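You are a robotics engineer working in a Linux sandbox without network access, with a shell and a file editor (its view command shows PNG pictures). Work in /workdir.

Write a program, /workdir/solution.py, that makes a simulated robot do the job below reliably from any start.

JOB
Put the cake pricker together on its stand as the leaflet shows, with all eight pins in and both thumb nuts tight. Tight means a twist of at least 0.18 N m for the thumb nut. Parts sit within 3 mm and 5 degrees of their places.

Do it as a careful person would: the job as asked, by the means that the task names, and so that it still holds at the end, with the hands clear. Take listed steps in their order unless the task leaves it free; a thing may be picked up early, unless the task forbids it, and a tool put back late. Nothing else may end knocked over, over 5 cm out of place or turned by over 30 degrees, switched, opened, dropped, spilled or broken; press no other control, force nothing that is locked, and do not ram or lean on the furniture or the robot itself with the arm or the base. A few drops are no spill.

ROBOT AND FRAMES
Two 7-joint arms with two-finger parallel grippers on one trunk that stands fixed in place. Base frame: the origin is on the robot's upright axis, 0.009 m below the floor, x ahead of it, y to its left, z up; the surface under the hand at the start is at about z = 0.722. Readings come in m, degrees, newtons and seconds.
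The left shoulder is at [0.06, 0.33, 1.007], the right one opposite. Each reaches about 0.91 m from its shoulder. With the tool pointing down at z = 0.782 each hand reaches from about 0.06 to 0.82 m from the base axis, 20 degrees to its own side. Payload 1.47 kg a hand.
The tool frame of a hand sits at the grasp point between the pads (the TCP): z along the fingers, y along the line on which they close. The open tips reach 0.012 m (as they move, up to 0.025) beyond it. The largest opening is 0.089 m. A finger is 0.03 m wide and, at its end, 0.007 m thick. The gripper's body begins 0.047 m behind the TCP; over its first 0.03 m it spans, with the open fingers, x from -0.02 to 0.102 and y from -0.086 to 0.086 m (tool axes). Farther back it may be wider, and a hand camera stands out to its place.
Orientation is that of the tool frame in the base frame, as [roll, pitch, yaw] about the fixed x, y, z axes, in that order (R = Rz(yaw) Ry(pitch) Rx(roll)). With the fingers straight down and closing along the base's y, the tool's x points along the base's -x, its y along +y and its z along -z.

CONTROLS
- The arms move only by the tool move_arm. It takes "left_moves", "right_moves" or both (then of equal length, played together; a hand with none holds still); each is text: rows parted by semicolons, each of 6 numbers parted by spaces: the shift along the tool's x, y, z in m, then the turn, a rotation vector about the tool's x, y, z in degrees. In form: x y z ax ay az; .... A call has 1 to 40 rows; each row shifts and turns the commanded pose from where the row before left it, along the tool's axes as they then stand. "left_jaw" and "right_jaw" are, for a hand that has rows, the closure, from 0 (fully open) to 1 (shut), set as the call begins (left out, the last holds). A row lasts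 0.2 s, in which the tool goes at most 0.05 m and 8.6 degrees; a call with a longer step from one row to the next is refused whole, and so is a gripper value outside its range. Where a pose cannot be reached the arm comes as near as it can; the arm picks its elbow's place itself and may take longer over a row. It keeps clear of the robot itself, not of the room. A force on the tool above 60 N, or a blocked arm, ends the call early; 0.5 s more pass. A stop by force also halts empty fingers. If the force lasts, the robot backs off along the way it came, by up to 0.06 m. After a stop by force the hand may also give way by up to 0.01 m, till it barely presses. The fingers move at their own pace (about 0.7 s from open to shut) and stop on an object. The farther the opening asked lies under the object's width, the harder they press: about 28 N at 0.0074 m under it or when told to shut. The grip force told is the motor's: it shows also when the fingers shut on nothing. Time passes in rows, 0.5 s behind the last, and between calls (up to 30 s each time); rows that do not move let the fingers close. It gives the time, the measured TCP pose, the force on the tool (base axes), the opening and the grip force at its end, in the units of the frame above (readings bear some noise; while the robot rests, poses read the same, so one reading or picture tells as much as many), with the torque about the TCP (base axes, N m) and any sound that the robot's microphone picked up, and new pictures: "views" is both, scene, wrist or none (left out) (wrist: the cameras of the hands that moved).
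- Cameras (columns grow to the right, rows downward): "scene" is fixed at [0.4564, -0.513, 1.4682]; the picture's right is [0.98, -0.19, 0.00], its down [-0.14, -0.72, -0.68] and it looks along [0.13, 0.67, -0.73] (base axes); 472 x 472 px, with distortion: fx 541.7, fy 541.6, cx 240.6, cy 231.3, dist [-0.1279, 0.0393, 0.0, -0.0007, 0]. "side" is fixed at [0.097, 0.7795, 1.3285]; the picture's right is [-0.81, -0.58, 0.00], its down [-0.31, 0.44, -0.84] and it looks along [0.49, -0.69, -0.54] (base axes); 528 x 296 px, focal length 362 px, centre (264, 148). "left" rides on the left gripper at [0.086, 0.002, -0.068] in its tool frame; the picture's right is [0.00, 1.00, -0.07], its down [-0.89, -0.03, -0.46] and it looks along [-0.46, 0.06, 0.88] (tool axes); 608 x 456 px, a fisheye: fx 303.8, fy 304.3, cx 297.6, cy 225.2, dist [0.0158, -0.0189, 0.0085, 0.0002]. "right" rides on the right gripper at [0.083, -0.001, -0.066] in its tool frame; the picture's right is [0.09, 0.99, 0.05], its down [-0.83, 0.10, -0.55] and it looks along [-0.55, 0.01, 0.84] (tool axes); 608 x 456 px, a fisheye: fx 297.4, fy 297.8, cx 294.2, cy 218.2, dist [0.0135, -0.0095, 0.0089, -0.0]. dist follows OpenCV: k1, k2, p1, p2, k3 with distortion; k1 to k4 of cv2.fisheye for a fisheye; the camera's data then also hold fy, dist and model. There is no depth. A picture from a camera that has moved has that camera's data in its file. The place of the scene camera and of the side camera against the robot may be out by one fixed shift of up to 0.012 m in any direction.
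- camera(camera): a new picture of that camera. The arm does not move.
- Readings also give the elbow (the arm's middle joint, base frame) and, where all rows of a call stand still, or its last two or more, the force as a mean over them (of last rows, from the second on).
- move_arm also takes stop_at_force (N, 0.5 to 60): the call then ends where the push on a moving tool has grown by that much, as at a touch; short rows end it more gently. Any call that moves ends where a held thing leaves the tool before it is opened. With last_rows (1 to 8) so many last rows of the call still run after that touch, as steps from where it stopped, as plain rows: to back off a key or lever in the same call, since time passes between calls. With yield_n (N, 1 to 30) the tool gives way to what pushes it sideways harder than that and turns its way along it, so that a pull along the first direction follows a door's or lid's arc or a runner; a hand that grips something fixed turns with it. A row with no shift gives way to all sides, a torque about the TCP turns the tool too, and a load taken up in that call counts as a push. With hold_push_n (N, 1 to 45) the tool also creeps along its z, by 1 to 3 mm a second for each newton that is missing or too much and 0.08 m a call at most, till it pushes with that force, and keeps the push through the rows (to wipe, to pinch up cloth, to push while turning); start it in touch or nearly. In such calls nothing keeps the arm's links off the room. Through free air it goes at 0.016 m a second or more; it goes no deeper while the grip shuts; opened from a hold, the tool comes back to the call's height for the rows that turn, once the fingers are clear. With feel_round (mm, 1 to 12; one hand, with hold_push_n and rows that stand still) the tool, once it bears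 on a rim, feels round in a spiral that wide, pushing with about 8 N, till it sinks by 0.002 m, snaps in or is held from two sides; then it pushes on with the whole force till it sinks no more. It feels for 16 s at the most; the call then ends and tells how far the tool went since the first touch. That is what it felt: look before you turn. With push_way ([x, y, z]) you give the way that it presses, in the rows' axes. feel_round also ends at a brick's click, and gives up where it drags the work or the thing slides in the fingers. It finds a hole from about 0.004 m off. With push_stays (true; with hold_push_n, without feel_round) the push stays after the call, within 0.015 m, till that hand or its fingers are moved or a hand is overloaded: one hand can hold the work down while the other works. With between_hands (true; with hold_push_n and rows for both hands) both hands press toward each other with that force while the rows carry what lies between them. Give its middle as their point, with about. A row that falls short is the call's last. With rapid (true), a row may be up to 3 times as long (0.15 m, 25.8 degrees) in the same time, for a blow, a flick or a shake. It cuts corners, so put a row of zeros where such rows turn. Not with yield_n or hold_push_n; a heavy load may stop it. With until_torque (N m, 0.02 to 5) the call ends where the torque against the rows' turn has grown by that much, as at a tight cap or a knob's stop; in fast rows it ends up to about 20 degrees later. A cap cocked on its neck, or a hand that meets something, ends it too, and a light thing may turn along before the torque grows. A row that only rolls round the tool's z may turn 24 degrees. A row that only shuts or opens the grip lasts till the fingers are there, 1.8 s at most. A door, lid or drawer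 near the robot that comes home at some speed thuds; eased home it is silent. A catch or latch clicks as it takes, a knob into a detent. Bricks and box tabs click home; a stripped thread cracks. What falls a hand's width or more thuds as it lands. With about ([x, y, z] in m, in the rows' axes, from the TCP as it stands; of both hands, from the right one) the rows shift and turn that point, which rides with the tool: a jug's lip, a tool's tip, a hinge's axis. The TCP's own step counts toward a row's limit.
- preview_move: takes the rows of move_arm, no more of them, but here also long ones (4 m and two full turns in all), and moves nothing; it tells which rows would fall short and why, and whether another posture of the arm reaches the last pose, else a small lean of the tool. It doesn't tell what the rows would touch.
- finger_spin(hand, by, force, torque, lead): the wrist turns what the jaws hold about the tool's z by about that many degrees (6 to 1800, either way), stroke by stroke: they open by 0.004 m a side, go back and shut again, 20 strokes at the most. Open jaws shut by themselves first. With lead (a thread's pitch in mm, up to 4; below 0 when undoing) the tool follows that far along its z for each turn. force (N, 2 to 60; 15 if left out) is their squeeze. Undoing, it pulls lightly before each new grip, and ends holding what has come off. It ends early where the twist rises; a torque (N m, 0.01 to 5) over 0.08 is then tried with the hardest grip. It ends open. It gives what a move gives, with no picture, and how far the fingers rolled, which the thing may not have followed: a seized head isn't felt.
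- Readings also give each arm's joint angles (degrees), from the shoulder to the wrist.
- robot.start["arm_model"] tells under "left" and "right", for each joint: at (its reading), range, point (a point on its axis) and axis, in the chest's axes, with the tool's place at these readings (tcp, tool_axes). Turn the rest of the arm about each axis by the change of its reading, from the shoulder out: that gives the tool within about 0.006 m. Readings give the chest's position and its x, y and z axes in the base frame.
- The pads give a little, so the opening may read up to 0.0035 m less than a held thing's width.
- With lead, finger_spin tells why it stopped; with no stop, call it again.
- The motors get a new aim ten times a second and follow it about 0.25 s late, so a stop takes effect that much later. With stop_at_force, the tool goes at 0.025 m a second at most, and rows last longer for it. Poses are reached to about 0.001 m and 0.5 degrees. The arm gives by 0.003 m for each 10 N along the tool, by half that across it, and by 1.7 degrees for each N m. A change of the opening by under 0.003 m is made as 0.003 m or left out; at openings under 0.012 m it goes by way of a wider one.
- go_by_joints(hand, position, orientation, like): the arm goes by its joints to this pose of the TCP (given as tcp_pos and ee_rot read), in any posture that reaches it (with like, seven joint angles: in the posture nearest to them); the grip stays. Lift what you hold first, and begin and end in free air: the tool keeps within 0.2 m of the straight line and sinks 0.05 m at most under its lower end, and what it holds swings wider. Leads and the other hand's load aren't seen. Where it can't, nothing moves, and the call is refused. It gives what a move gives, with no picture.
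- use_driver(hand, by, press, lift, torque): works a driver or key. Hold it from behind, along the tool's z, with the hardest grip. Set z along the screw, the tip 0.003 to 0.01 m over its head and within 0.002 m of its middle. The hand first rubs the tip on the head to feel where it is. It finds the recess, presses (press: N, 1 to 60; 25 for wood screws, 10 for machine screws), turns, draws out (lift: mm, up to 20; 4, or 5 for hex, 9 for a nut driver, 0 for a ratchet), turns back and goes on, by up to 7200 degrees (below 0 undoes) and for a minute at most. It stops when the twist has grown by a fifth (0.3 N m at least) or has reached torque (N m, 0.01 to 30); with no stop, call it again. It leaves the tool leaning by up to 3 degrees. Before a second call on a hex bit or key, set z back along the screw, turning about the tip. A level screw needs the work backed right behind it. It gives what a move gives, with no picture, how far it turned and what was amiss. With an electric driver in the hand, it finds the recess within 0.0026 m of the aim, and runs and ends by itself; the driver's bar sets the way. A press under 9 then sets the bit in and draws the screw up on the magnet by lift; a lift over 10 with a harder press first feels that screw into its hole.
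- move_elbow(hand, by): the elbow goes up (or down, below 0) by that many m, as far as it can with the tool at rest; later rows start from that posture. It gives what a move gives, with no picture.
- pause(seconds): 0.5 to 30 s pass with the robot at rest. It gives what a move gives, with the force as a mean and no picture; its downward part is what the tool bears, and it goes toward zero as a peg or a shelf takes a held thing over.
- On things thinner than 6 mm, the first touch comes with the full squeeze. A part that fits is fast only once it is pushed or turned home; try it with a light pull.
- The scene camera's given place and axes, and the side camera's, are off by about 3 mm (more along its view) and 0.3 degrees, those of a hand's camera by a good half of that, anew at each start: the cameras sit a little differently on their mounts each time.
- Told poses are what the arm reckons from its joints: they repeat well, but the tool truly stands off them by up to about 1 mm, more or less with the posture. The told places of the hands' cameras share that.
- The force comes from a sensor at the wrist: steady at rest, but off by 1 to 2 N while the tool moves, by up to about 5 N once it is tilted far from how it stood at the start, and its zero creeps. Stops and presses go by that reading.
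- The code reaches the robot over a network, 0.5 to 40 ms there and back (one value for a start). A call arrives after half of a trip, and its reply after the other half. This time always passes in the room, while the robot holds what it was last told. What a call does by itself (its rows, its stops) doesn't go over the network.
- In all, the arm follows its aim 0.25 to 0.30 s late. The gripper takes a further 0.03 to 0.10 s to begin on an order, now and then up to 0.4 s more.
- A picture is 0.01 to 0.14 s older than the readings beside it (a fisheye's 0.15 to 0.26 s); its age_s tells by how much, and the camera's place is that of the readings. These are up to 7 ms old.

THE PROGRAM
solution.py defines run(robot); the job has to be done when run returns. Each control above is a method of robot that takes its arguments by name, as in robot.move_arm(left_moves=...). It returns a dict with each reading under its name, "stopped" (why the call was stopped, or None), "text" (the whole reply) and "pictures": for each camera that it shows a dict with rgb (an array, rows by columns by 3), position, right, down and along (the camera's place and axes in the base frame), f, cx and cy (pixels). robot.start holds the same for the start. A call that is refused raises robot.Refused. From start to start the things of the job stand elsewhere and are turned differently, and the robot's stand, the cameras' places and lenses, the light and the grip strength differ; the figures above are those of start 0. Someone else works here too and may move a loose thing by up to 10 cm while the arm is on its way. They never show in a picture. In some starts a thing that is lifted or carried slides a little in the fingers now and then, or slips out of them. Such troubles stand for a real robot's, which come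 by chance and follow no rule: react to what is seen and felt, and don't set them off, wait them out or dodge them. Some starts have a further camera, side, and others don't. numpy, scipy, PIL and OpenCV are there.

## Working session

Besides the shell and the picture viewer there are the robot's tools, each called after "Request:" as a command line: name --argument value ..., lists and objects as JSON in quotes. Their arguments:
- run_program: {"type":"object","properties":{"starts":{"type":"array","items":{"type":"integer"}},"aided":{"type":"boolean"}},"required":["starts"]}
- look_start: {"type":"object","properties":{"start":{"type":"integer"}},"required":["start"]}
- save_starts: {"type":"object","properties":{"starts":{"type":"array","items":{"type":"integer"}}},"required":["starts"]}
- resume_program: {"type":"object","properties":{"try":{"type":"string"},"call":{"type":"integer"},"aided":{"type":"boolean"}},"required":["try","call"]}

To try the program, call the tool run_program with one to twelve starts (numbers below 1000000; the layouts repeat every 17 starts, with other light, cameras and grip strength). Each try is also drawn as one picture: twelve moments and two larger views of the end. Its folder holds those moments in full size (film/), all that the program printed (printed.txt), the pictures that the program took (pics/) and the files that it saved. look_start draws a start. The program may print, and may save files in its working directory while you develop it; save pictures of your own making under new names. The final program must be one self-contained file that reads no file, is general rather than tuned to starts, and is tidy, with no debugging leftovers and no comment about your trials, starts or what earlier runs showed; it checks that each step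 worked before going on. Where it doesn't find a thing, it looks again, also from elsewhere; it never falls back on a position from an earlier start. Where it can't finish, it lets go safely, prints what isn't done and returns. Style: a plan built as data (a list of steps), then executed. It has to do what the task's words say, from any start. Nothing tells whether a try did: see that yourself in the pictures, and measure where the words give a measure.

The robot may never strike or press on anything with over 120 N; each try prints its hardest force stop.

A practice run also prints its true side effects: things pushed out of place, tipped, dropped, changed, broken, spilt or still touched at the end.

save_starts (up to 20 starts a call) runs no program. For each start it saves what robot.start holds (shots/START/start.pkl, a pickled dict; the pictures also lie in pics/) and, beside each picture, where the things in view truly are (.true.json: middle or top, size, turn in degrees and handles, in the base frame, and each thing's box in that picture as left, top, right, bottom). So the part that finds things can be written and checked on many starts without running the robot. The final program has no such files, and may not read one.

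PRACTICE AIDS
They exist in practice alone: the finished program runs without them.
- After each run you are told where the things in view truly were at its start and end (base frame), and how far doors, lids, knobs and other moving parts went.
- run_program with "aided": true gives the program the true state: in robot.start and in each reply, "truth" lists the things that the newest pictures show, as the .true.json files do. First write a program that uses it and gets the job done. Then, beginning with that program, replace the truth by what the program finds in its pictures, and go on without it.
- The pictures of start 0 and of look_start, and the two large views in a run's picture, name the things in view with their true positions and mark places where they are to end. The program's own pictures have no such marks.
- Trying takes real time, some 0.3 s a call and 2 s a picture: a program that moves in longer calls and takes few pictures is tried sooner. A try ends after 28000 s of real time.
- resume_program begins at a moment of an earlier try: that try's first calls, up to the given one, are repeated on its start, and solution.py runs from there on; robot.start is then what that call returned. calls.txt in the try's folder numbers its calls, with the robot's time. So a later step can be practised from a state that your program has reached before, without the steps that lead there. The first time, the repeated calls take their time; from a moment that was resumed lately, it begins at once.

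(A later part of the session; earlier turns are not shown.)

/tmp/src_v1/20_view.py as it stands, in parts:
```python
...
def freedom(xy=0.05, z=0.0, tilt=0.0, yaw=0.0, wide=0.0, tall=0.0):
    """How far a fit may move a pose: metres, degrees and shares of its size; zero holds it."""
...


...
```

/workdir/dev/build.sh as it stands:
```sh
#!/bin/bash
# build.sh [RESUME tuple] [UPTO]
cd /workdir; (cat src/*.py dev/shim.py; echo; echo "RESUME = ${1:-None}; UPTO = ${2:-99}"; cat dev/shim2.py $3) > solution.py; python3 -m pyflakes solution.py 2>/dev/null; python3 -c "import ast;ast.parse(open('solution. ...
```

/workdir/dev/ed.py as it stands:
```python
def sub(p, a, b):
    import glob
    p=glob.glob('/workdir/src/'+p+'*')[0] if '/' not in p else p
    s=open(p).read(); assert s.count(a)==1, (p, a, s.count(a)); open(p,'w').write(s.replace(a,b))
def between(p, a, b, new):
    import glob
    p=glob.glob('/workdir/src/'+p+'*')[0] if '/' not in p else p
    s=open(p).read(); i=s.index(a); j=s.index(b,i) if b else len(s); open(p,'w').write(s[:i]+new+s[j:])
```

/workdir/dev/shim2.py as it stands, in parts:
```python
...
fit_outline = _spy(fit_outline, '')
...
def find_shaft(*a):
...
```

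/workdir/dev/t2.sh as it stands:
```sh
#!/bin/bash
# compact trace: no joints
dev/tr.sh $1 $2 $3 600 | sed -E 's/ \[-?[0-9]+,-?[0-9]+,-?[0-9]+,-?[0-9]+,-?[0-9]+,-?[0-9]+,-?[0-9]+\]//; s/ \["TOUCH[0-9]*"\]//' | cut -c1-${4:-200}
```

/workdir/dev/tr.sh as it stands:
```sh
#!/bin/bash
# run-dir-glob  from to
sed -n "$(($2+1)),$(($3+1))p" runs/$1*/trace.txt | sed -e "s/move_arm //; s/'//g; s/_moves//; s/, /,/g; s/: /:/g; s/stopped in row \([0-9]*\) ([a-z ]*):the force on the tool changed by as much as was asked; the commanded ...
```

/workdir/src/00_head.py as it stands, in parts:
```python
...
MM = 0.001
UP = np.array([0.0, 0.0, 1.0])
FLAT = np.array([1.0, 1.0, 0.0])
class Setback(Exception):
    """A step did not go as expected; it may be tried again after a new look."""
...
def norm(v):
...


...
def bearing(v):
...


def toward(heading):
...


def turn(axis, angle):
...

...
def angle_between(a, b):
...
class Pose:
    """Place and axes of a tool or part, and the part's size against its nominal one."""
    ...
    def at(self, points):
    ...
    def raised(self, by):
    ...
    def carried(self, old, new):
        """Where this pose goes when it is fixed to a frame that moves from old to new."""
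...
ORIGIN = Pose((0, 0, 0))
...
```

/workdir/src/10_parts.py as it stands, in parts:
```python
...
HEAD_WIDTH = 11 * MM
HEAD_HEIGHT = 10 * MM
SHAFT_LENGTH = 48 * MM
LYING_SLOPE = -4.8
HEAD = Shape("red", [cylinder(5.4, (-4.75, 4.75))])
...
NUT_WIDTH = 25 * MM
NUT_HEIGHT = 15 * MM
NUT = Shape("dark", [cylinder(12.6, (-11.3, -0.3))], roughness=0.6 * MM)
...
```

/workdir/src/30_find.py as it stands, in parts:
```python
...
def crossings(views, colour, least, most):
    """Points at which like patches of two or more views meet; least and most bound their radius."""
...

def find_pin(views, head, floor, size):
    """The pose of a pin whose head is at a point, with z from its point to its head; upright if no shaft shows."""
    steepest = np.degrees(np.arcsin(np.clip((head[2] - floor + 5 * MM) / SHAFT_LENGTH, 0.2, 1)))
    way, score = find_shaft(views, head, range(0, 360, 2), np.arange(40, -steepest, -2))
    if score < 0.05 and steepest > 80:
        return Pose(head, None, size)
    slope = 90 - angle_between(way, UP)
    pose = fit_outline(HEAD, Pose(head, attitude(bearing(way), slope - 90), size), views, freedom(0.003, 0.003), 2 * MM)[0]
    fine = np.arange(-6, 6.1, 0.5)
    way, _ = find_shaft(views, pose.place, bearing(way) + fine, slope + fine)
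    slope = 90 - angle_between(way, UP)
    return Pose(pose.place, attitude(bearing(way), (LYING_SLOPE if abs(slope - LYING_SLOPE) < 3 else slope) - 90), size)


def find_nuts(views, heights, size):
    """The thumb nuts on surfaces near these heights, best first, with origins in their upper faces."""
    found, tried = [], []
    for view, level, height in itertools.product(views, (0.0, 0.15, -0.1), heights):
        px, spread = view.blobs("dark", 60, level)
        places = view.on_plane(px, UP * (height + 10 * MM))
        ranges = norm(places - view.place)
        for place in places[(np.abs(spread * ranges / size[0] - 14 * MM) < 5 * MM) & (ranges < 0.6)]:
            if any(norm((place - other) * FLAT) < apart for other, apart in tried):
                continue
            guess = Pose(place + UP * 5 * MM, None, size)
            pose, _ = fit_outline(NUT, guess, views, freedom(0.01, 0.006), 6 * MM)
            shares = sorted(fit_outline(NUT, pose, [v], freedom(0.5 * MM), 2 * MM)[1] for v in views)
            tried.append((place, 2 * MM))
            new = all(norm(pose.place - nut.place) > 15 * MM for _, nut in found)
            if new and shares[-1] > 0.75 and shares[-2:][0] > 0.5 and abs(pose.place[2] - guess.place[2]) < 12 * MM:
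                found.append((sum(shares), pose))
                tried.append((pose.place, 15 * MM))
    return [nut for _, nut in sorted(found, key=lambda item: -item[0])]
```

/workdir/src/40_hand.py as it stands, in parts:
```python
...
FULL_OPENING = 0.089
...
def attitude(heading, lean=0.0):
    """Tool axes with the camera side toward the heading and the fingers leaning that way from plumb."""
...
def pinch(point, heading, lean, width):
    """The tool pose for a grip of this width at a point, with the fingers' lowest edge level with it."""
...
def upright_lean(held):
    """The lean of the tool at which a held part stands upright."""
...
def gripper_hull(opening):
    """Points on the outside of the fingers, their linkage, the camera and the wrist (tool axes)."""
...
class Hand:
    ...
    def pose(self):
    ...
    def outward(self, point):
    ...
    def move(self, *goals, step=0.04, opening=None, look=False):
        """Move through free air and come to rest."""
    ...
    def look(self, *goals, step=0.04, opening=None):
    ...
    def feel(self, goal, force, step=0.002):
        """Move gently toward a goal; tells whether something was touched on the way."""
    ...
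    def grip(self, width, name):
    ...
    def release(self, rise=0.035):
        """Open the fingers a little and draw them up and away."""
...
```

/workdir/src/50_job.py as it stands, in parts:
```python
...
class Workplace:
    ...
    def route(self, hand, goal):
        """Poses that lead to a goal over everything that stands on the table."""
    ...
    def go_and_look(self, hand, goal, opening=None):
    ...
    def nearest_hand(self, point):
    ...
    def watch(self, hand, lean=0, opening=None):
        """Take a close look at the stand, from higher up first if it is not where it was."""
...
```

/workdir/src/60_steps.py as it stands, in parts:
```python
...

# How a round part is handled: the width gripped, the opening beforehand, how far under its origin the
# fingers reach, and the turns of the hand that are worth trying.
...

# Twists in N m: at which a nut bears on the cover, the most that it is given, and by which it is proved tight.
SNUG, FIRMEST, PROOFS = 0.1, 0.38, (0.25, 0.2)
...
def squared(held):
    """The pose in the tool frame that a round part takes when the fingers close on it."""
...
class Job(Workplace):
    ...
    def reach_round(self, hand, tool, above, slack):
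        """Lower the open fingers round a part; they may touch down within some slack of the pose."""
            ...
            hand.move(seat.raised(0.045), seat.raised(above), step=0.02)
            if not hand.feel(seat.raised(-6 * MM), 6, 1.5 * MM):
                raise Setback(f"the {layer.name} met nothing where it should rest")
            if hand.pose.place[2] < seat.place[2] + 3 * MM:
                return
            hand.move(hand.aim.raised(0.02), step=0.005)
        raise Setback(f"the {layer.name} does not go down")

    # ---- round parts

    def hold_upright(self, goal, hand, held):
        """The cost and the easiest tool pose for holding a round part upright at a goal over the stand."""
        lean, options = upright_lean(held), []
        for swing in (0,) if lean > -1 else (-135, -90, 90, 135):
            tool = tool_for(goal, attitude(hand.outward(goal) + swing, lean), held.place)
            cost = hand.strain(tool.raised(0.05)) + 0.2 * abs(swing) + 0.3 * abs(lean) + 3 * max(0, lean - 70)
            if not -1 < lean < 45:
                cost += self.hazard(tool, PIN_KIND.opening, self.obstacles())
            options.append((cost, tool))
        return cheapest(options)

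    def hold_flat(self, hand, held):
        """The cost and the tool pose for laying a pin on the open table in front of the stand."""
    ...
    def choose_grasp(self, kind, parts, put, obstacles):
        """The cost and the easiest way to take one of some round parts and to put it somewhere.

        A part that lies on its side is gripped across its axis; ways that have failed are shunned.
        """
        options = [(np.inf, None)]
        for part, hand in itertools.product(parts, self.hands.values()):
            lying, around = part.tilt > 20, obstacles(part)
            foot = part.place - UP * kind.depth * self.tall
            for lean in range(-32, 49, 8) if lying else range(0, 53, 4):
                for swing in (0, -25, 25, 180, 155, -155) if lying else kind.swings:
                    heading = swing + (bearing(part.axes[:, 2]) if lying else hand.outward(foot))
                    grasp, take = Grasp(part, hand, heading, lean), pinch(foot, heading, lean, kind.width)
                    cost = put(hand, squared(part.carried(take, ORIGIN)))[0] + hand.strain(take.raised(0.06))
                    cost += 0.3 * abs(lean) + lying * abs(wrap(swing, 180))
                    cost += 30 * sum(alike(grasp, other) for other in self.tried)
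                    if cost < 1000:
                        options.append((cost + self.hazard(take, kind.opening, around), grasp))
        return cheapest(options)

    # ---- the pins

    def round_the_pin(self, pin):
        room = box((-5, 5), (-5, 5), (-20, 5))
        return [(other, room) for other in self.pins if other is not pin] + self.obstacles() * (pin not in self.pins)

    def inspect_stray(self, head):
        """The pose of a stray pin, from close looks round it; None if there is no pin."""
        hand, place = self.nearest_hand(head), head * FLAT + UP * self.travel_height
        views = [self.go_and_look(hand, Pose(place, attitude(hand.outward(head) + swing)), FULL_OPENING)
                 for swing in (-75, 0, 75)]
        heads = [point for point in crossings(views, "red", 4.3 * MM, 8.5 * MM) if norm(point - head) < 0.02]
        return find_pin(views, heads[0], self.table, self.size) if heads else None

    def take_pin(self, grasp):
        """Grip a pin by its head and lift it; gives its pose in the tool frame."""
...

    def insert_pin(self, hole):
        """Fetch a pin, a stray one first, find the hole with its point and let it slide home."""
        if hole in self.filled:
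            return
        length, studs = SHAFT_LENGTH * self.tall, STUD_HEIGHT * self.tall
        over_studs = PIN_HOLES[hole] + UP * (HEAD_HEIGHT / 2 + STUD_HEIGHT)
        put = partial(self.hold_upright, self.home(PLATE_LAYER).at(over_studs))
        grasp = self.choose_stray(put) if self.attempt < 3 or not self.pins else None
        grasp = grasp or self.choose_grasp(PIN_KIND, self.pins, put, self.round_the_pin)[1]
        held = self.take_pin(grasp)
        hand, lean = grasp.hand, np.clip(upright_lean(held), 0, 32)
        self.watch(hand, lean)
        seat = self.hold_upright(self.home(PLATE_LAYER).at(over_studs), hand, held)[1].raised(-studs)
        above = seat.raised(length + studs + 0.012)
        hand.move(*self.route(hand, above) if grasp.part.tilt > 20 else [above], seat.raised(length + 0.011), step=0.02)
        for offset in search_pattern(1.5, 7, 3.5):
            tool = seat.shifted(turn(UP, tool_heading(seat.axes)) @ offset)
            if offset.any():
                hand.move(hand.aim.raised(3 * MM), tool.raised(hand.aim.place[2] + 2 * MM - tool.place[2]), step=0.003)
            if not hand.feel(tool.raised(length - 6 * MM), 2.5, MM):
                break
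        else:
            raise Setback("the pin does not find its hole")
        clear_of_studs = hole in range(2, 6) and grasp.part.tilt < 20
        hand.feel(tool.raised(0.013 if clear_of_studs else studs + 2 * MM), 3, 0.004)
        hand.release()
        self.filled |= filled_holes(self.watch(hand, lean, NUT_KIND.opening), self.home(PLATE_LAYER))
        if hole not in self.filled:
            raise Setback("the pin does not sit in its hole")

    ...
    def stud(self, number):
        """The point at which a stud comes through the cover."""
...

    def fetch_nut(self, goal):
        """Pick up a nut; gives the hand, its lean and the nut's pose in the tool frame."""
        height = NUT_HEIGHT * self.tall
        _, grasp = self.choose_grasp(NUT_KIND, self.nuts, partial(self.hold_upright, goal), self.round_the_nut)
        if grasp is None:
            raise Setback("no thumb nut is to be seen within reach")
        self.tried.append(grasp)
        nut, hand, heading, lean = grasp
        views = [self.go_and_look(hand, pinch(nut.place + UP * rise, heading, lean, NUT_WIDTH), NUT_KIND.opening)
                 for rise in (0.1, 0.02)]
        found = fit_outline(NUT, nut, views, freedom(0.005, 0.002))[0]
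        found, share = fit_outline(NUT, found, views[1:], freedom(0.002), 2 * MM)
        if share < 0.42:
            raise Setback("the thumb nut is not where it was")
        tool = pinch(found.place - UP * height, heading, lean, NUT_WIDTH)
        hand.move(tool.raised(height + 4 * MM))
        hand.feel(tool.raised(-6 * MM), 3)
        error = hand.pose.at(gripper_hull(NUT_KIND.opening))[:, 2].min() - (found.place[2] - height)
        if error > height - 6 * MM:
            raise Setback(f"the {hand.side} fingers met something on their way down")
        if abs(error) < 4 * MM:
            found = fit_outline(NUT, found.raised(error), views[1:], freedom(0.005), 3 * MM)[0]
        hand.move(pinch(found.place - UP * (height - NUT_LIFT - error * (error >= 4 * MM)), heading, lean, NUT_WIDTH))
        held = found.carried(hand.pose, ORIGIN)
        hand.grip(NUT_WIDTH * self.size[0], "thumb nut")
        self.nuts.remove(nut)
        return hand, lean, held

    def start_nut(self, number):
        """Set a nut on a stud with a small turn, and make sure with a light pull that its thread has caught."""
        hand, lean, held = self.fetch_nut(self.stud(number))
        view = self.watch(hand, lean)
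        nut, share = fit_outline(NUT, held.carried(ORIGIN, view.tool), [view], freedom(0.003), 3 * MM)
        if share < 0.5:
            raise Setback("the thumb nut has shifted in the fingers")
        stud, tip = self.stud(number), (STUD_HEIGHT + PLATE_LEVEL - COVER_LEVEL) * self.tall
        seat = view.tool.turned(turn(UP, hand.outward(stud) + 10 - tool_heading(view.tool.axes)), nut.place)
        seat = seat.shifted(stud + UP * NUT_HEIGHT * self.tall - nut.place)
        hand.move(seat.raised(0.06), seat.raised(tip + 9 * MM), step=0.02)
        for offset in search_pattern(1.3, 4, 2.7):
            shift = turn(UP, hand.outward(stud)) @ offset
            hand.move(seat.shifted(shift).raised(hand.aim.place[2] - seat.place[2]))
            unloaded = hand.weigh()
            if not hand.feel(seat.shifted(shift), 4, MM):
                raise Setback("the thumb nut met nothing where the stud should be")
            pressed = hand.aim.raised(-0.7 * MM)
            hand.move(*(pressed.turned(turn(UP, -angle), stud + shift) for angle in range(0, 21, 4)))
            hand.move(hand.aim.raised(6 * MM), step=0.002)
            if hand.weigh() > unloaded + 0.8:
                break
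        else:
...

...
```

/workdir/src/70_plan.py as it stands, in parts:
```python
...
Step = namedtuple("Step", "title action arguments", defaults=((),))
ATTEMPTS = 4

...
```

```bash
cd /workdir && cat runs/024_start3/notes.txt | cut -c1-220; dev/t2.sh 024_start3 8 56 190
```

```text
0 STEP 9 put pin 4 into the front row
0    grasp cinf
0 FAILED put pin 4 into the front row
9    track_stand plate [679.5 175.3 860.4] y83.75 t0.0 d [1.9 0.2 0.6] q1.00
9 stock True [1.026 1.026 1.092] table 0.7878 [679.5 175.3 851.6] y83.75 t0.0 ['[644.2 486.3 817.4] y88.05 t2.4'] 0 [[632.0, 51.0, 797.0]] ['[725.3 -50.3 812.8] y0.00 t0.0', '[ 896.8 -263.1  803.4] y0.00 t0.0']
12    shaft [631.3  50.9 791.7] h-86.0 s-2.0 q0.099
12    shaft [631.6  51.  790.1] h-87.5 s-4.5 q0.102
12    grasp c204 [631.6  51.  790.1] y92.50 t85.2 right h272 l0
12    grasp c10 [631.6  51.  790.1] y92.50 t85.2 left h272 l0
13    take_pin  [631.7  53.3 790.1] y92.50 t85.2 d [0.1 2.3 0. ] q0.82
15 FAILED put pin 4 into the front row
23    track_stand plate [679.  175.1 860.4] y83.77 t0.0 d [-0.4 -0.2 -0. ] q1.00
23 stock True [1.026 1.026 1.092] table 0.7878 [679.  175.1 851.6] y83.77 t0.0 ['[644.  486.7 816.2] y88.02 t2.4'] 0 [[632.0, 51.0, 797.0]] ['[725.5 -50.5 812.7] y0.00 t0.0', '[ 896.4 -263.3  804.3] y0.00 t0.0']
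26    shaft [631.5  51.  792.5] h-86.0 s-4.0 q0.067
26    shaft [631.8  51.1 790.9] h-86.0 s0.0 q0.069
26    grasp c333 [631.8  51.1 790.9] y-86.04 t90.0 right h274 l8
26    grasp c18 [631.8  51.1 790.9] y-86.04 t90.0 left h94 l24
27    take_pin  [631.3  49.5 790.9] y-86.04 t90.0 d [-0.4 -1.6  0. ] q1.00
40    shaft [540.7 189.6 792.2] h38.0 s-10.0 q0.146
40    shaft [540.7 189.5 791. ] h39.5 s-13.0 q0.149
40    grasp c65 [540.7 189.5 791. ] y-140.50 t77.0 left h-116 l-32
41    take_pin  [542.3 192.5 791. ] y-140.50 t77.0 d [1.6 3.  0. ] q0.93
47    track_stand plate [678.9 174.5 860. ] y83.76 t0.0 d [-0.1 -0.6 -0.3] q1.00
53    track_stand plate [679.4 174.4 859.7] y84.07 t0.0 d [ 0.5 -0.1 -0.3] q1.00
53 FAILED put pin 4 into the front row
61    track_stand plate [679.8 175.2 860.2] y84.05 t0.0 d [0.3 0.8 0.5] q1.00
61 stock True [1.026 1.026 1.092] table 0.7878 [679.8 175.2 851.5] y84.05 t0.0 ['[643.8 486.3 817.2] y88.02 t2.5'] 0 [[579.0, 137.0, 796.0]] ['[725.4 -50.3 812.8] y0.00 t0.0', '[ 896.9 -263.2  803.6] y0.00 t0.0']
64    shaft [578.3 137.2 791.7] h-174.0 s-6.0 q0.100
64    shaft [578.7 137.1 790.5] h-176.5 s-12.0 q0.113
64    grasp c150 [578.7 137.1 790.5] y3.50 t78.0 right h183 l-8
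64    grasp c13 [578.7 137.1 790.5] y3.50 t78.0 left h3 l32
65    take_pin  [577.8 137.2 790.5] y3.50 t78.0 d [-0.8  0.   0. ] q0.84
77    shaft [542.9 188.6 791.8] h38.0 s-10.0 q0.140
77    shaft [542.9 188.4 791.3] h38.5 s-12.5 q0.143
77    grasp c89 [542.9 188.4 791.3] y-141.50 t77.5 right h-166 l-32
82    take_pin  [546.7 189.5 791.3] y-141.50 t77.5 d [3.8 1.1 0. ] q0.81
88    track_stand plate [678.1 175.  860.2] y84.17 t0.0 d [-1.6 -0.3 -0.1] q1.00
94    track_stand plate [677.9 175.2 860.1] y84.05 t0.0 d [-0.2  0.3 -0.1] q0.75
94 FAILED put pin 4 into the front row
8 {left:8,left_jaw:0.0,V} 343.3 [0.5798,0.4805,1.0574] [-180.0,-28.0,8.4] [0.5,-0.9,0.5] [0.11,0.11,0.06] 0.0884 0.2  
9 {left:9,left_jaw:0.0,V} 345.7 [0.621,0.2203,1.0581] [179.7,-32.0,-5.2] [0.5,-0.8,0.5] [0.1,0.11,0.04] 0.0884 0.0  
10 {left:18,left_jaw:0.0,V} 353.1 [0.6335,0.0518,1.0038] [179.9,0.0,-100.6] [0.7,-0.8,0.4] [0.12,0.11,-0.02] 0.0884 0.0  
11 {left:12,left_jaw:0.0,V} 356.1 [0.6333,0.0518,1.0039] [179.7,0.1,-26.0] [0.8,-1.0,0.6] [0.14,0.12,-0.01] 0.0884 0.0  
12 {left:12,left_jaw:0.0,V} 359.1 [0.6331,0.0518,1.0039] [179.8,0.2,49.3] [0.8,-0.7,0.4] [0.12,0.12,-0.02] 0.0884 0.0  
13 {left:25,left_jaw:0.764,V} 365.1 [0.6329,0.0519,0.8514] [180.0,-0.1,-87.1] [0.7,-0.7,0.3] [0.1,0.11,0.0] 0.0211 0.1  
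14 {left:3} 366.3 [0.6333,0.054,0.8268] [180.0,-0.1,-87.1] [0.7,-0.8,0.3] [0.13,0.12,-0.02] 0.0211 0.0  
15 {left:8,saf:3} 368.2 [0.6332,0.0539,0.8136] [180.0,-0.1,-87.1] [1.1,-1.0,1.1] [0.12,0.15,-0.01] 0.0211 0.1 TOUCH7
16 {left:24} 373.6 [0.4008,0.5608,1.0687] [179.9,-0.1,33.9] [0.8,-0.7,0.4] [0.1,0.12,-0.02] 0.0211 0.1  
17 move_elbow {hand:left,by:0.3} 374.4 [0.4009,0.5605,1.0686] [-180.0,-0.1,33.9] [0.6,-0.6,0.4] [0.09,0.1,-0.02] 0.0211 0.1  [left hand out of reach,approached as far as the arm can:row 1]
18 {right:10,right_jaw:0.0,V} 377.0 [0.5694,-0.3194,1.0575] [179.7,-28.0,0.8] [-0.4,0.8,0.2] [-0.09,-0.02,-0.06] 0.0888 0.1  
19 {right:9,right_jaw:0.0,V} 379.4 [0.6391,-0.0797,1.0568] [179.7,-32.0,11.7] [-0.3,1.1,0.2] [-0.15,-0.01,-0.1] 0.0888 0.2  
20 {right:16} 383.3 [0.3996,-0.56,1.0679] [179.9,-0.5,-34.2] [0.2,0.3,0.2] [-0.04,0.04,0.0] 0.0888 0.1  
21 move_elbow {hand:right,by:0.3} 384.2 [0.3997,-0.5599,1.0679] [179.9,-0.5,-34.2] [0.0,-0.1,0.0] [0.01,0.0,0.01] 0.0888 0.0  [right hand out of reach,approached as far as the arm can:row 1]
22 {left:9,left_jaw:0.0,V} 386.6 [0.5801,0.4798,1.0581] [179.9,-28.1,8.1] [0.8,-0.9,0.6] [0.12,0.15,0.06] 0.0888 0.1  
23 {left:9,left_jaw:0.0,V} 388.9 [0.6203,0.2192,1.0576] [-179.6,-31.9,-5.6] [0.7,-0.7,0.6] [0.1,0.13,0.05] 0.0888 0.2  
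24 {left:18,left_jaw:0.0,V} 396.5 [0.6313,0.0513,1.0029] [179.9,-0.1,-101.2] [0.8,-0.9,0.4] [0.13,0.13,-0.01] 0.0888 0.1  
25 {left:12,left_jaw:0.0,V} 399.5 [0.6315,0.0509,1.0025] [179.9,0.0,-26.0] [0.9,-0.7,0.3] [0.12,0.15,-0.01] 0.0888 0.1  
26 {left:12,left_jaw:0.0,V} 402.4 [0.6315,0.0512,1.0029] [-179.9,-0.1,48.9] [1.0,-0.9,0.5] [0.13,0.15,-0.01] 0.0888 0.1  
27 {left:16,left_jaw:0.764,V} 406.7 [0.6315,0.0519,0.855] [-179.9,-24.1,94.0] [1.0,-0.8,0.4] [0.1,0.14,0.05] 0.0208 0.0  
28 {left:3} 407.9 [0.6308,0.0498,0.8301] [-179.9,-24.1,94.0] [1.0,-0.9,0.3] [0.1,0.14,0.05] 0.0208 0.1  
29 {left:8,saf:3} 409.9 [0.631,0.05,0.8175] [-179.9,-24.1,94.0] [0.8,-0.6,1.1] [0.1,0.13,0.05] 0.0208 0.2 TOUCH7
30 {left:3} 411.0 [0.6309,0.05,0.8185] [-180.0,-24.1,94.0] [0.9,-0.8,0.6] [0.07,0.12,0.04] 0.0208 0.0  
31 {left:3,left_jaw:1.0} 412.4 [0.6309,0.0501,0.8185] [-180.0,-24.1,94.0] [1.2,-0.7,0.4] [0.09,0.17,0.06] 0.0109 27.5  
32 {left:8} 414.5 [0.6313,0.0502,0.8829] [-180.0,-24.1,94.0] [0.9,-0.6,0.3] [0.07,0.13,0.04] 0.0109 27.6  
33 {left:40} 423.1 [0.543,0.1912,0.8815] [-179.9,-28.5,-141.1] [1.2,-1.2,0.3] [0.16,0.15,-0.14] 0.0109 28.3  
34 {left:4} 424.5 [0.5428,0.1913,0.8406] [179.9,-28.7,-141.1] [1.0,-1.1,0.3] [0.16,0.12,-0.12] 0.0109 27.6  
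35 {left:15,saf:2.5} 427.8 [0.5428,0.1905,0.8182] [179.9,-28.6,-141.1] [1.2,-1.2,0.9] [0.17,0.11,-0.13] 0.0109 27.8 TOUCH14
36 {left:3,left_jaw:0.788} 429.1 [0.5428,0.1905,0.8182] [179.9,-28.6,-141.1] [0.9,-1.0,0.1] [0.13,0.12,-0.11] 0.0188 0.1  
37 {left:5} 430.7 [0.5425,0.1905,0.8535] [179.9,-28.6,-141.1] [1.1,-1.0,0.0] [0.13,0.15,-0.13] 0.0188 0.1  
38 {left:18,left_jaw:0.0,V} 434.9 [0.5411,0.1889,1.0033] [-179.9,0.1,-91.3] [1.0,-0.9,0.5] [0.15,0.16,-0.02] 0.0888 0.0  
39 {left:12,left_jaw:0.0,V} 437.9 [0.5416,0.1894,1.003] [-180.0,0.1,-16.4] [0.9,-0.9,0.5] [0.13,0.14,-0.01] 0.0888 0.1  
40 {left:12,left_jaw:0.0,V} 440.8 [0.5417,0.1891,1.0033] [180.0,0.1,58.9] [0.9,-1.1,0.3] [0.15,0.13,-0.01] 0.0888 0.0  
41 {left:34,left_jaw:0.764,V} 448.6 [0.5393,0.186,0.8557] [-180.0,32.1,-115.4] [0.8,-0.8,0.5] [0.05,0.13,0.08] 0.0205 0.1  
42 {left:3} 449.8 [0.5403,0.1893,0.8308] [-180.0,32.1,-115.4] [1.0,-0.9,0.6] [0.07,0.16,0.09] 0.0205 0.1  
43 {left:8,saf:3} 451.6 [0.5409,0.1891,0.8176] [-180.0,32.1,-115.4] [1.1,-0.7,1.3] [0.06,0.16,0.1] 0.0205 0.1 TOUCH7
44 {left:3} 452.8 [0.5412,0.189,0.8186] [-180.0,32.1,-115.4] [0.9,-0.9,0.3] [0.08,0.13,0.09] 0.0205 0.1  
45 {left:3,left_jaw:1.0} 454.4 [0.5412,0.189,0.8187] [-180.0,32.1,-115.4] [1.0,-0.9,0.9] [0.07,0.14,0.09] 0.0109 28.4  
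46 {left:8} 456.5 [0.5412,0.1889,0.8827] [-180.0,32.1,-115.4] [1.0,-0.8,0.2] [0.08,0.14,0.09] 0.0109 27.8  
47 {left:30,V} 463.1 [0.5863,0.1982,0.9804] [179.8,-32.0,-14.2] [0.9,-1.1,0.4] [0.15,0.15,0.07] 0.0109 27.9  
48 {left:14} 466.5 [0.6322,0.1384,0.9396] [179.8,-43.5,-18.5] [0.8,-1.2,0.6] [0.14,0.16,0.08] 0.0109 28.3  
49 {left:19,saf:2.5} 470.9 [0.6319,0.139,0.9229] [179.8,-43.5,-18.5] [0.7,-1.2,0.5] [0.14,0.14,0.09] 0.0109 27.9  
50 {left:7,saf:3} 472.8 [0.6314,0.1385,0.9056] [179.8,-43.5,-18.5] [0.4,-1.2,0.8] [0.16,0.16,0.09] 0.0109 28.0  
51 {left:3,left_jaw:0.788} 474.2 [0.6325,0.1391,0.9055] [179.8,-43.5,-18.5] [0.8,-1.2,0.5] [0.14,0.13,0.09] 0.0188 0.1  
52 {left:5} 475.7 [0.6316,0.1393,0.94] [179.8,-43.5,-18.5] [0.8,-1.1,0.3] [0.12,0.11,0.08] 0.0188 0.1  
53 {left:9,left_jaw:0.551,V} 478.1 [0.586,0.1978,0.98] [179.9,-32.0,-14.1] [0.8,-1.2,0.4] [0.16,0.14,0.07] 0.0399 0.1  
54 {left:15} 481.7 [0.3996,0.5604,1.0672] [179.7,-0.1,34.2] [0.8,-1.2,0.4] [0.17,0.13,-0.01] 0.0399 0.0  
55 move_elbow {hand:left,by:0.3} 482.6 [0.3997,0.5602,1.0673] [179.7,-0.2,34.1] [0.9,-1.3,0.4] [0.18,0.13,-0.01] 0.0399 0.1  [left hand out of reach,approached as far as the arm can:row 1]
56 {right:10,right_jaw:0.0,V} 485.1 [0.5704,-0.3201,1.0574] [179.5,-28.3,0.8] [0.0,1.1,0.3] [-0.14,0.03,-0.08] 0.0888 0.1  
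```

View /workdir/runs/024_start3/film.png

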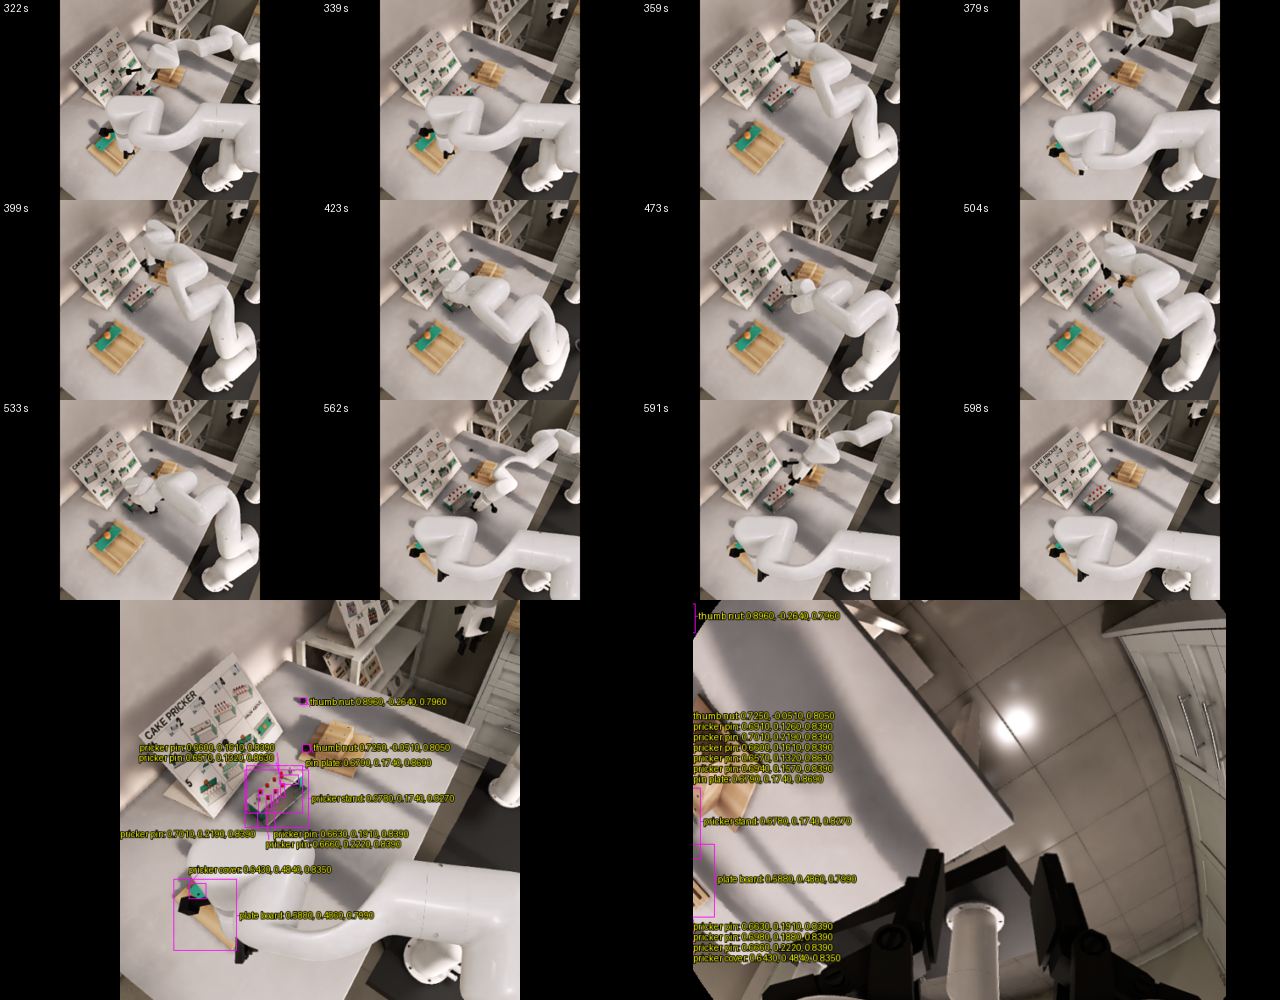

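```bash
cd /workdir/dev && cat > /tmp/e.py <<'EOF'
from ed import *
between('30','def find_pin','def find_nuts','''def find_pin(views, head, floor, size):
    """The pose of a pin whose head is at a point, with z from its point to its head; upright if no shaft shows."""
    headings = np.arange(0, 360, 1.5)
    steepest = np.degrees(np.arcsin(np.clip((head[2] - floor + 3 * MM) / SHAFT_LENGTH, 0.1, 1)))
    way, score = find_shaft(views, head, headings, np.arange(40, -steepest, -2))
    if score < 0.05 and steepest > 80:
        return Pose(head, None, size)
    slope = 90 - angle_between(way, UP)
    level_way, level_score = find_shaft(views, head, headings, [LYING_SLOPE])
    if score < 1.5 * level_score or abs(slope - LYING_SLOPE) < 5:
        way, slope = level_way, LYING_SLOPE
    return Pose(head, attitude(bearing(way), slope - 90) @ turn((0, 1, 0), 0), size)


'''.replace(' @ turn((0, 1, 0), 0)',''))
between('60','# How a round part is handled','# Twists in N m','''# How a round part is handled: the width gripped, the height of its origin over its underside, how far
# above that the fingers end, their opening beforehand, and the turns of the hand that are worth trying.
Kind = namedtuple("Kind", "name shape width height lift opening swings")
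PIN_KIND = Kind("pin", HEAD, HEAD_WIDTH, HEAD_HEIGHT / 2, 1.2 * MM, 21 * MM, (0, -25, 25, -50, 50))
NUT_KIND = Kind("thumb nut", NUT, NUT_WIDTH, NUT_HEIGHT, 2.5 * MM, 40 * MM, range(-120, 121, 10))

''')
sub('60','foot = part.place - UP * kind.depth * self.tall','foot = part.place - UP * (self.height_of(kind, part) - kind.lift)')
sub('60','''    # ---- round parts

''','''    # ---- round parts

    def height_of(self, kind, part):
        """How far a round part's origin is above what it stands or lies on."""
        return kind.width / 2 * self.size[0] if part.tilt > 45 else kind.height * self.tall

''')
between('60','    # ---- the pins','    def round_the_pin','''    def pick_up(self, kind, grasp):
        """Grip a loose round part after feeling for the surface under it; gives its pose in the tool frame."""
        if grasp is None:
            raise Setback(f"no {kind.name} is to be seen within reach")
        self.tried.append(grasp)
        part, hand, heading, lean = grasp
        height, grip_at = self.height_of(kind, part), partial(pinch, heading=heading, lean=lean, width=kind.width)
        views = [self.go_and_look(hand, grip_at(part.place + UP * (rise - height)), kind.opening) for rise in (0.115, 0.035)]
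        found = fit_outline(kind.shape, part, views, freedom(0.005, 0.002))[0]
        found, share = fit_outline(kind.shape, found, views[1:], freedom(0.002), 2 * MM)
        if share < 0.42:
            raise Setback(f"the {kind.name} is not where it was")
        tool = grip_at(found.place - UP * height)
        hand.move(tool.raised(0.019))
        hand.feel(tool.raised(-6 * MM), 3)
        error = hand.pose.at(gripper_hull(kind.opening))[:, 2].min() - (found.place[2] - height)
        if error > max(height - 6 * MM, 4 * MM):
            raise Setback(f"the {hand.side} fingers met something on their way down")
        if abs(error) < 4 * MM:
            found = fit_outline(kind.shape, found.raised(error), views[1:], freedom(0.005), 3 * MM)[0]
        hand.move(grip_at(found.place - UP * (height - kind.lift - error * (error >= 4 * MM))))
        held = squared(found.carried(hand.aim, ORIGIN))
        hand.grip(kind.width * self.size[0], kind.name)
        return held

    # ---- the pins

''')
between('60','    def inspect_stray','    def insert_pin','''    def draw_pin(self, grasp):
        """Grip a pin that stands at the block by its head; gives its pose in the tool frame."""
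        if grasp is None:
            raise Setback("no pin is to be seen within reach")
        self.tried.append(grasp)
        pin, hand, heading, lean = grasp
        tool = pinch(pin.place + UP * 0.035 - 0.015 * toward(heading), heading, lean, HEAD_WIDTH)
        found, share = fit_outline(HEAD, pin, [self.go_and_look(hand, tool, PIN_KIND.opening)], freedom(0.005), 4 * MM)
        self.pins.remove(pin)
        if share < 0.65:
            raise Setback("the pin is not where it was")
        depth = self.height_of(PIN_KIND, found) - PIN_KIND.lift
        self.reach_round(hand, pinch(found.place - UP * depth, heading, lean, HEAD_WIDTH), 0.016, 3.5 * MM)
        held = squared(found.carried(hand.aim, ORIGIN))
        hand.grip(HEAD_WIDTH * self.size[0], "pin")
        return held

    def inspect_stray(self, head):
        """The pose of a stray pin, from close looks round it; None if there is no pin."""
        hand = self.nearest_hand(head)
        place = head * FLAT + UP * (self.travel_height - 0.03) - 0.02 * toward(hand.outward(head))
        poses = [Pose(place, attitude(hand.outward(head) + swing)) for swing in (-75, 0, 75)]
        views = [self.go_and_look(hand, poses[0], FULL_OPENING)] + [hand.look(pose) for pose in poses[1:]]
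        heads = [point for point in crossings(views, "red", 4.3 * MM, 8.5 * MM) if norm(point - head) < 0.02]
        return find_pin(views, min(heads, key=lambda point: norm(point - head)), self.table, self.size) if heads else None

    def lay_out(self, pin):
        """Lay a pin that lies awkwardly on the open table, pointing a handy way."""
        _, grasp = self.choose_grasp(PIN_KIND, [pin], self.hold_flat, self.round_the_pin)
        held = self.pick_up(PIN_KIND, grasp)
        hand = grasp.hand
        _, tool = self.hold_flat(hand, held)
        hand.move(hand.aim.raised(0.03), step=0.01)
        hand.move(*self.route(hand, tool.raised(0.02)))
        hand.feel(tool.raised(-5 * MM), 2.5)
        self.strays.append(hand.pose.at(held.place))
        hand.release()

    def choose_stray(self, put):
        """A grasp for a stray pin, if there is one; unless it stands or lies handily, it is laid out first."""
        laid_out = False
        while self.strays:
            pin = self.inspect_stray(self.strays.pop())
            if pin is None:
                continue
            cost, grasp = self.choose_grasp(PIN_KIND, [pin], put, self.round_the_pin)
            on_table = pin.place[2] < self.table + 9 * MM and np.isclose(pin.tilt, 90 + LYING_SLOPE)
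            if pin.tilt < 20 or laid_out or on_table and cost < 55:
                return grasp
            self.lay_out(pin)
            laid_out = True
        return None

''')
sub('60','''        grasp = grasp or self.choose_grasp(PIN_KIND, self.pins, put, self.round_the_pin)[1]
        held = self.take_pin(grasp)
        hand, lean = grasp.hand, np.clip(upright_lean(held), 0, 32)
''','''        if grasp:
            held = self.pick_up(PIN_KIND, grasp)
        else:
            _, grasp = self.choose_grasp(PIN_KIND, self.pins, put, self.round_the_pin)
            held = self.draw_pin(grasp)
        hand, lean = grasp.hand, np.clip(upright_lean(held), 0, 32)
        hand.move(hand.aim.raised(length + 0.012), step=0.012)
''')
between('60','    def fetch_nut','    def start_nut','')
sub('60','''        hand, lean, held = self.fetch_nut(self.stud(number))
        view = self.watch(hand, lean)
''','''        _, grasp = self.choose_grasp(NUT_KIND, self.nuts, partial(self.hold_upright, self.stud(number)), self.round_the_nut)
        held = self.pick_up(NUT_KIND, grasp)
        self.nuts.remove(grasp.part)
        hand = grasp.hand
        view = self.watch(hand, grasp.lean)
''')
sub('70','ATTEMPTS = 4','ATTEMPTS = 6')
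sub('60','if self.attempt < 3 or not self.pins','if self.attempt < 4 or not self.pins')
EOF
python3 - < /tmp/e.py; cd ..; dev/build.sh "('015_start3',9)" 10
```

```text
(no output)
```

Request:
resume_program --try "015_start3" --call 136

```text
start 3: the program ran to its end; ended at 449 s after 44 calls; force stops 0; side effects: none; picture: runs/025_start3/film.png
truly, at the start (base frame, m): pricker stand middle [0.678, 0.174, 0.827], turned -96.0 degrees; pin plate middle [0.52, 0.491, 0.828], turned 65.0 degrees; pricker pin middle [0.662, -0.055, 0.83], turned -79.0 degrees; pricker pin middle [0.67, -0.095, 0.83], turned 37.0 degrees; pricker pin middle [0.677, -0.136, 0.83], turned -120.0 degrees; pricker pin middle [0.692, -0.193, 0.83], turned 83.0 degrees; pricker pin middle [0.595, -0.074, 0.83], turned -112.0 degrees; pricker pin middle [0.619, -0.105, 0.83], turned -110.0 degrees; pricker pin middle [0.608, -0.146, 0.83], turned 139.0 degrees; pricker pin middle [0.634, -0.185, 0.83], turned -152.0 degrees; pricker cover middle [0.643, 0.484, 0.835], turned 88.0 degrees; thumb nut middle [0.896, -0.264, 0.796], turned 30.0 degrees; thumb nut middle [0.725, -0.051, 0.805], turned 87.0 degrees; pin board middle [0.643, -0.121, 0.82], turned -79.0 degrees
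truly, at the end (base frame, m): pricker stand middle [0.678, 0.174, 0.827], turned -96.0 degrees; pin plate middle [0.678, 0.174, 0.869], turned -96.0 degrees; pricker pin middle [0.694, 0.157, 0.839], turned -95.0 degrees; pricker pin middle [0.656, 0.131, 0.839], turned -81.0 degrees; pricker pin middle [0.663, 0.191, 0.839], turned -78.0 degrees; pricker pin middle [0.659, 0.161, 0.839], turned 143.0 degrees; pricker pin middle [0.701, 0.219, 0.839], turned -82.0 degrees; pricker pin middle [0.697, 0.188, 0.839], turned -87.0 degrees; pricker pin middle [0.691, 0.126, 0.839], turned 159.0 degrees; pricker pin middle [0.666, 0.222, 0.839], turned -107.0 degrees; pricker cover middle [0.643, 0.484, 0.835], turned 88.0 degrees; thumb nut middle [0.896, -0.264, 0.796], turned 30.0 degrees; thumb nut middle [0.725, -0.051, 0.805], turned 87.0 degrees; pin board middle [0.644, -0.121, 0.82], turned -80.0 degrees; plate board middle [0.588, 0.486, 0.799], turned -92.0 degrees; pricker leaflet middle [0.929, 0.146, 0.934], turned -82.0 degrees
Could not put pin 4 into the front row: no pin is to be seen within reach.
   (call 0)
The cake pricker is put together.
```

```bash
cd /workdir && cat runs/025_start3/notes.txt | cut -c1-150; dev/t2.sh 025_start3 27 44 170;  dev/build.sh "('016_start4',9)" 10
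```

```text
0 STEP 9 put pin 4 into the front row
0    grasp cinf
0 FAILED put pin 4 into the front row
9    track_stand plate [679.  174.9 860.3] y83.77 t0.0 d [ 1.4 -0.2  0.5] q1.00
9 stock True [1.026 1.026 1.092] table 0.7878 [679.  174.9 851.6] y83.77 t0.0 ['[644.  486.3 816.6] y88.01 t2.5'] 0 [[632.0, 52.0, 797.0]] ['[725.1 -5
13    shaft [632.1  50.6 794.9] h-85.5 s-6.0 q0.114
13    shaft [632.1  50.6 794.9] h-85.5 s-4.8 q0.114
13    grasp c224 [632.1  50.6 794.9] y94.50 t85.2 right h274 l0
13    grasp c18 [632.1  50.6 794.9] y94.50 t85.2 left h95 l24
15    pick_up  [631.5  50.7 795.5] y94.50 t85.2 d [-0.6  0.1  0.6] q1.00
15    pick_up  [631.5  50.6 795.5] y94.50 t85.2 d [ 0.  -0.1  0. ] q1.00
17    pick_up  [631.5  50.1 793.9] y94.50 t85.2 d [ 0.  -0.5  0. ] q1.00
28    shaft [541.6 189.7 793.1] h37.5 s-8.0 q0.145
28    shaft [541.6 189.7 793.1] h37.5 s-4.8 q0.132
28    grasp c139 [541.6 189.7 793.1] y-142.50 t85.2 right h38 l48
32    pick_up  [540.8 189.5 793.3] y-142.50 t85.2 d [-0.8 -0.2  0.2] q1.00
32    pick_up  [540.9 189.4 793.3] y-142.50 t85.2 d [ 0.1 -0.1  0. ] q1.00
34    pick_up  [540.9 189.4 793.8] y-142.50 t85.2 d [-0. -0.  0.] q1.00
38    track_stand plate [677.8 174.8 860.2] y83.73 t0.0 d [-1.2 -0.2 -0.1] q0.62
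44    track_stand plate [678.6 175.2 861.3] y83.88 t0.0 d [0.7 0.4 1.1] q0.62
44 STEP 10 put the cover on the pins
44 STEP 11 screw on thumb nut 1
44 STEP 12 screw on thumb nut 2
44 STEP 13 tighten thumb nut 1
44 STEP 14 tighten thumb nut 2
44 STEP 15 take the hands clear
27 {left:12,V} 399.4 [0.522,0.1956,0.9731] [-179.9,-0.2,-16.2] [0.9,-0.8,0.4] [0.13,0.14,-0.01] 0.0884 0.1  
28 {left:12,V} 402.4 [0.5215,0.1963,0.9727] [179.7,-0.1,58.9] [1.1,-0.8,0.3] [0.12,0.16,-0.01] 0.0884 0.1  
29 {left:14} 406.2 [0.398,0.5598,1.0674] [-179.9,-0.1,34.3] [0.9,-1.0,0.2] [0.15,0.13,-0.01] 0.0884 0.1  
30 move_elbow {hand:left,by:0.3} 407.0 [0.398,0.56,1.0675] [-179.9,-0.1,34.3] [1.0,-0.9,0.3] [0.14,0.15,-0.01] 0.0884 0.0  [left hand out of reach,approached as far as th
31 {right:25,right_jaw:0.764,V} 412.6 [0.5336,0.1838,0.9301] [-179.8,-47.7,37.2] [0.2,0.7,0.3] [-0.09,0.07,-0.07] 0.0208 0.1  
32 {right:5,right_jaw:0.764,V} 414.2 [0.5334,0.1832,0.8493] [-179.8,-47.7,37.2] [-0.2,1.2,0.5] [-0.15,0.04,-0.14] 0.0208 0.0  
33 {right:3} 415.4 [0.5326,0.1826,0.834] [-179.8,-47.7,37.2] [-0.4,1.3,0.4] [-0.15,0.01,-0.16] 0.0208 0.1  
34 {right:15,saf:3} 418.4 [0.5325,0.1828,0.8163] [-179.9,-47.7,37.3] [-0.6,0.8,0.4] [-0.07,-0.05,-0.13] 0.0208 0.2 TOUCH12
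35 {right:3} 419.6 [0.5333,0.183,0.817] [-179.9,-48.2,37.8] [0.0,1.0,0.3] [-0.12,0.04,-0.11] 0.0208 0.1  
36 {right:3,right_jaw:1.0} 420.9 [0.5333,0.183,0.817] [-179.9,-48.2,37.8] [-0.1,1.2,0.6] [-0.16,0.06,-0.14] 0.0109 28.1  
37 {right:8} 423.1 [0.5329,0.1828,0.8821] [-179.9,-48.2,37.8] [-0.4,1.0,-0.1] [-0.09,-0.02,-0.13] 0.0109 28.2  
38 {right:15,V} 426.8 [0.5917,0.1037,0.9799] [179.8,-0.1,39.5] [0.0,-0.3,0.4] [0.03,0.0,0.01] 0.0109 27.6  
39 {right:32} 433.9 [0.6329,0.1342,0.9419] [179.8,37.5,172.7] [-0.3,1.4,0.3] [-0.15,0.02,-0.13] 0.0109 27.4  
40 {right:19,saf:2.5} 438.2 [0.6331,0.1343,0.9254] [179.9,37.5,172.7] [0.2,1.2,0.2] [-0.15,0.08,-0.12] 0.0109 28.1  
41 {right:7,saf:3} 440.2 [0.6331,0.1338,0.9077] [179.9,37.5,172.7] [0.2,1.4,0.1] [-0.16,0.07,-0.13] 0.0109 27.3  
42 {right:3,right_jaw:0.788} 441.5 [0.6332,0.1339,0.9078] [179.8,37.5,172.7] [0.4,1.3,0.4] [-0.16,0.11,-0.13] 0.0188 0.0  
43 {right:5} 443.1 [0.6329,0.1347,0.9432] [179.8,37.5,172.7] [-0.3,1.4,0.4] [-0.17,0.02,-0.13] 0.0188 0.1  
44 {right:29,right_jaw:0.551,V} 449.4 [0.5916,0.1045,0.9805] [-179.9,-0.2,39.5] [-0.1,0.2,0.5] [-0.03,-0.01,0.01] 0.0399 0.1  
```

Request:
resume_program --try "016_start4" --call 208

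```text
start 4: the program ran to its end; ended at 943 s after 188 calls; force stops 0; side effects: none; picture: runs/026_start4/film.png
truly, at the start (base frame, m): pricker stand middle [0.663, 0.175, 0.825], turned -86.0 degrees; pin plate middle [0.644, 0.447, 0.828], turned -84.0 degrees; pricker pin middle [0.648, -0.022, 0.829], turned -106.0 degrees; pricker pin middle [0.653, -0.064, 0.829], turned -126.0 degrees; pricker pin middle [0.658, -0.107, 0.829], turned 50.0 degrees; pricker pin middle [0.663, -0.15, 0.829], turned 26.0 degrees; pricker pin middle [0.594, -0.028, 0.829], turned -83.0 degrees; pricker pin middle [0.6, -0.071, 0.829], turned 129.0 degrees; pricker pin middle [0.605, -0.114, 0.829], turned -59.0 degrees; pricker pin middle [0.594, -0.176, 0.829], turned -128.0 degrees; pricker cover middle [0.764, 0.453, 0.835], turned -79.0 degrees; thumb nut middle [0.801, 0.08, 0.797], turned -146.0 degrees; thumb nut middle [0.794, -0.061, 0.797], turned 103.0 degrees; pin board middle [0.624, -0.09, 0.819], turned -83.0 degrees
truly, at the end (base frame, m): pricker stand middle [0.663, 0.175, 0.825], turned -87.0 degrees; pin plate middle [0.715, 0.185, 0.855], turned 124.0 degrees; pricker pin middle [0.709, 0.176, 0.818], turned -66.0 degrees; pricker pin middle [0.725, 0.151, 0.811], turned -82.0 degrees; pricker pin middle [0.679, 0.18, 0.856], turned 96.0 degrees; pricker pin middle [0.695, 0.155, 0.845], turned 104.0 degrees; pricker pin middle [0.692, 0.201, 0.829], turned -17.0 degrees; pricker pin middle [0.676, 0.226, 0.84], turned 168.0 degrees; pricker pin middle [0.54, 0.184, 0.793], turned 109.0 degrees; pricker pin middle [0.662, 0.205, 0.867], turned -45.0 degrees; pricker cover middle [0.764, 0.453, 0.835], turned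 -79.0 degrees; thumb nut middle [0.801, 0.08, 0.797], turned -146.0 degrees; thumb nut middle [0.794, -0.061, 0.797], turned 103.0 degrees; plate board middle [0.698, 0.453, 0.8], turned -84.0 degrees
Could not put pin 4 into the front row: no pin is to be seen within reach.
   (call 0)
Could not put pin 4 into the front row: the pin plate is not where it was.
   (call 38)
Could not put pin 4 into the front row: the pin plate is not where it was.
   (call 66)
Could not find the parts again: the pin plate is not to be seen.
   (call 95)
Could not put pin 4 into the front row: the pin plate is not where it was.
   (call 127)
Could not find the parts again: the pin plate is not to be seen.
   (call 162)
Could not put pin 4 into the front row: no pin is to be seen within reach.
   (call 162)
Could not find the parts again: the pin plate is not to be seen.
   (call 186)
Could not put pin 4 into the front row: no pin is to be seen within reach.
   (call 186)
Not done: put pin 4 into the front row; put the cover on the pins; screw on thumb nut 1; screw on thumb nut 2; tighten thumb nut 1; tighten thumb nut 2; take the hands clear.
```

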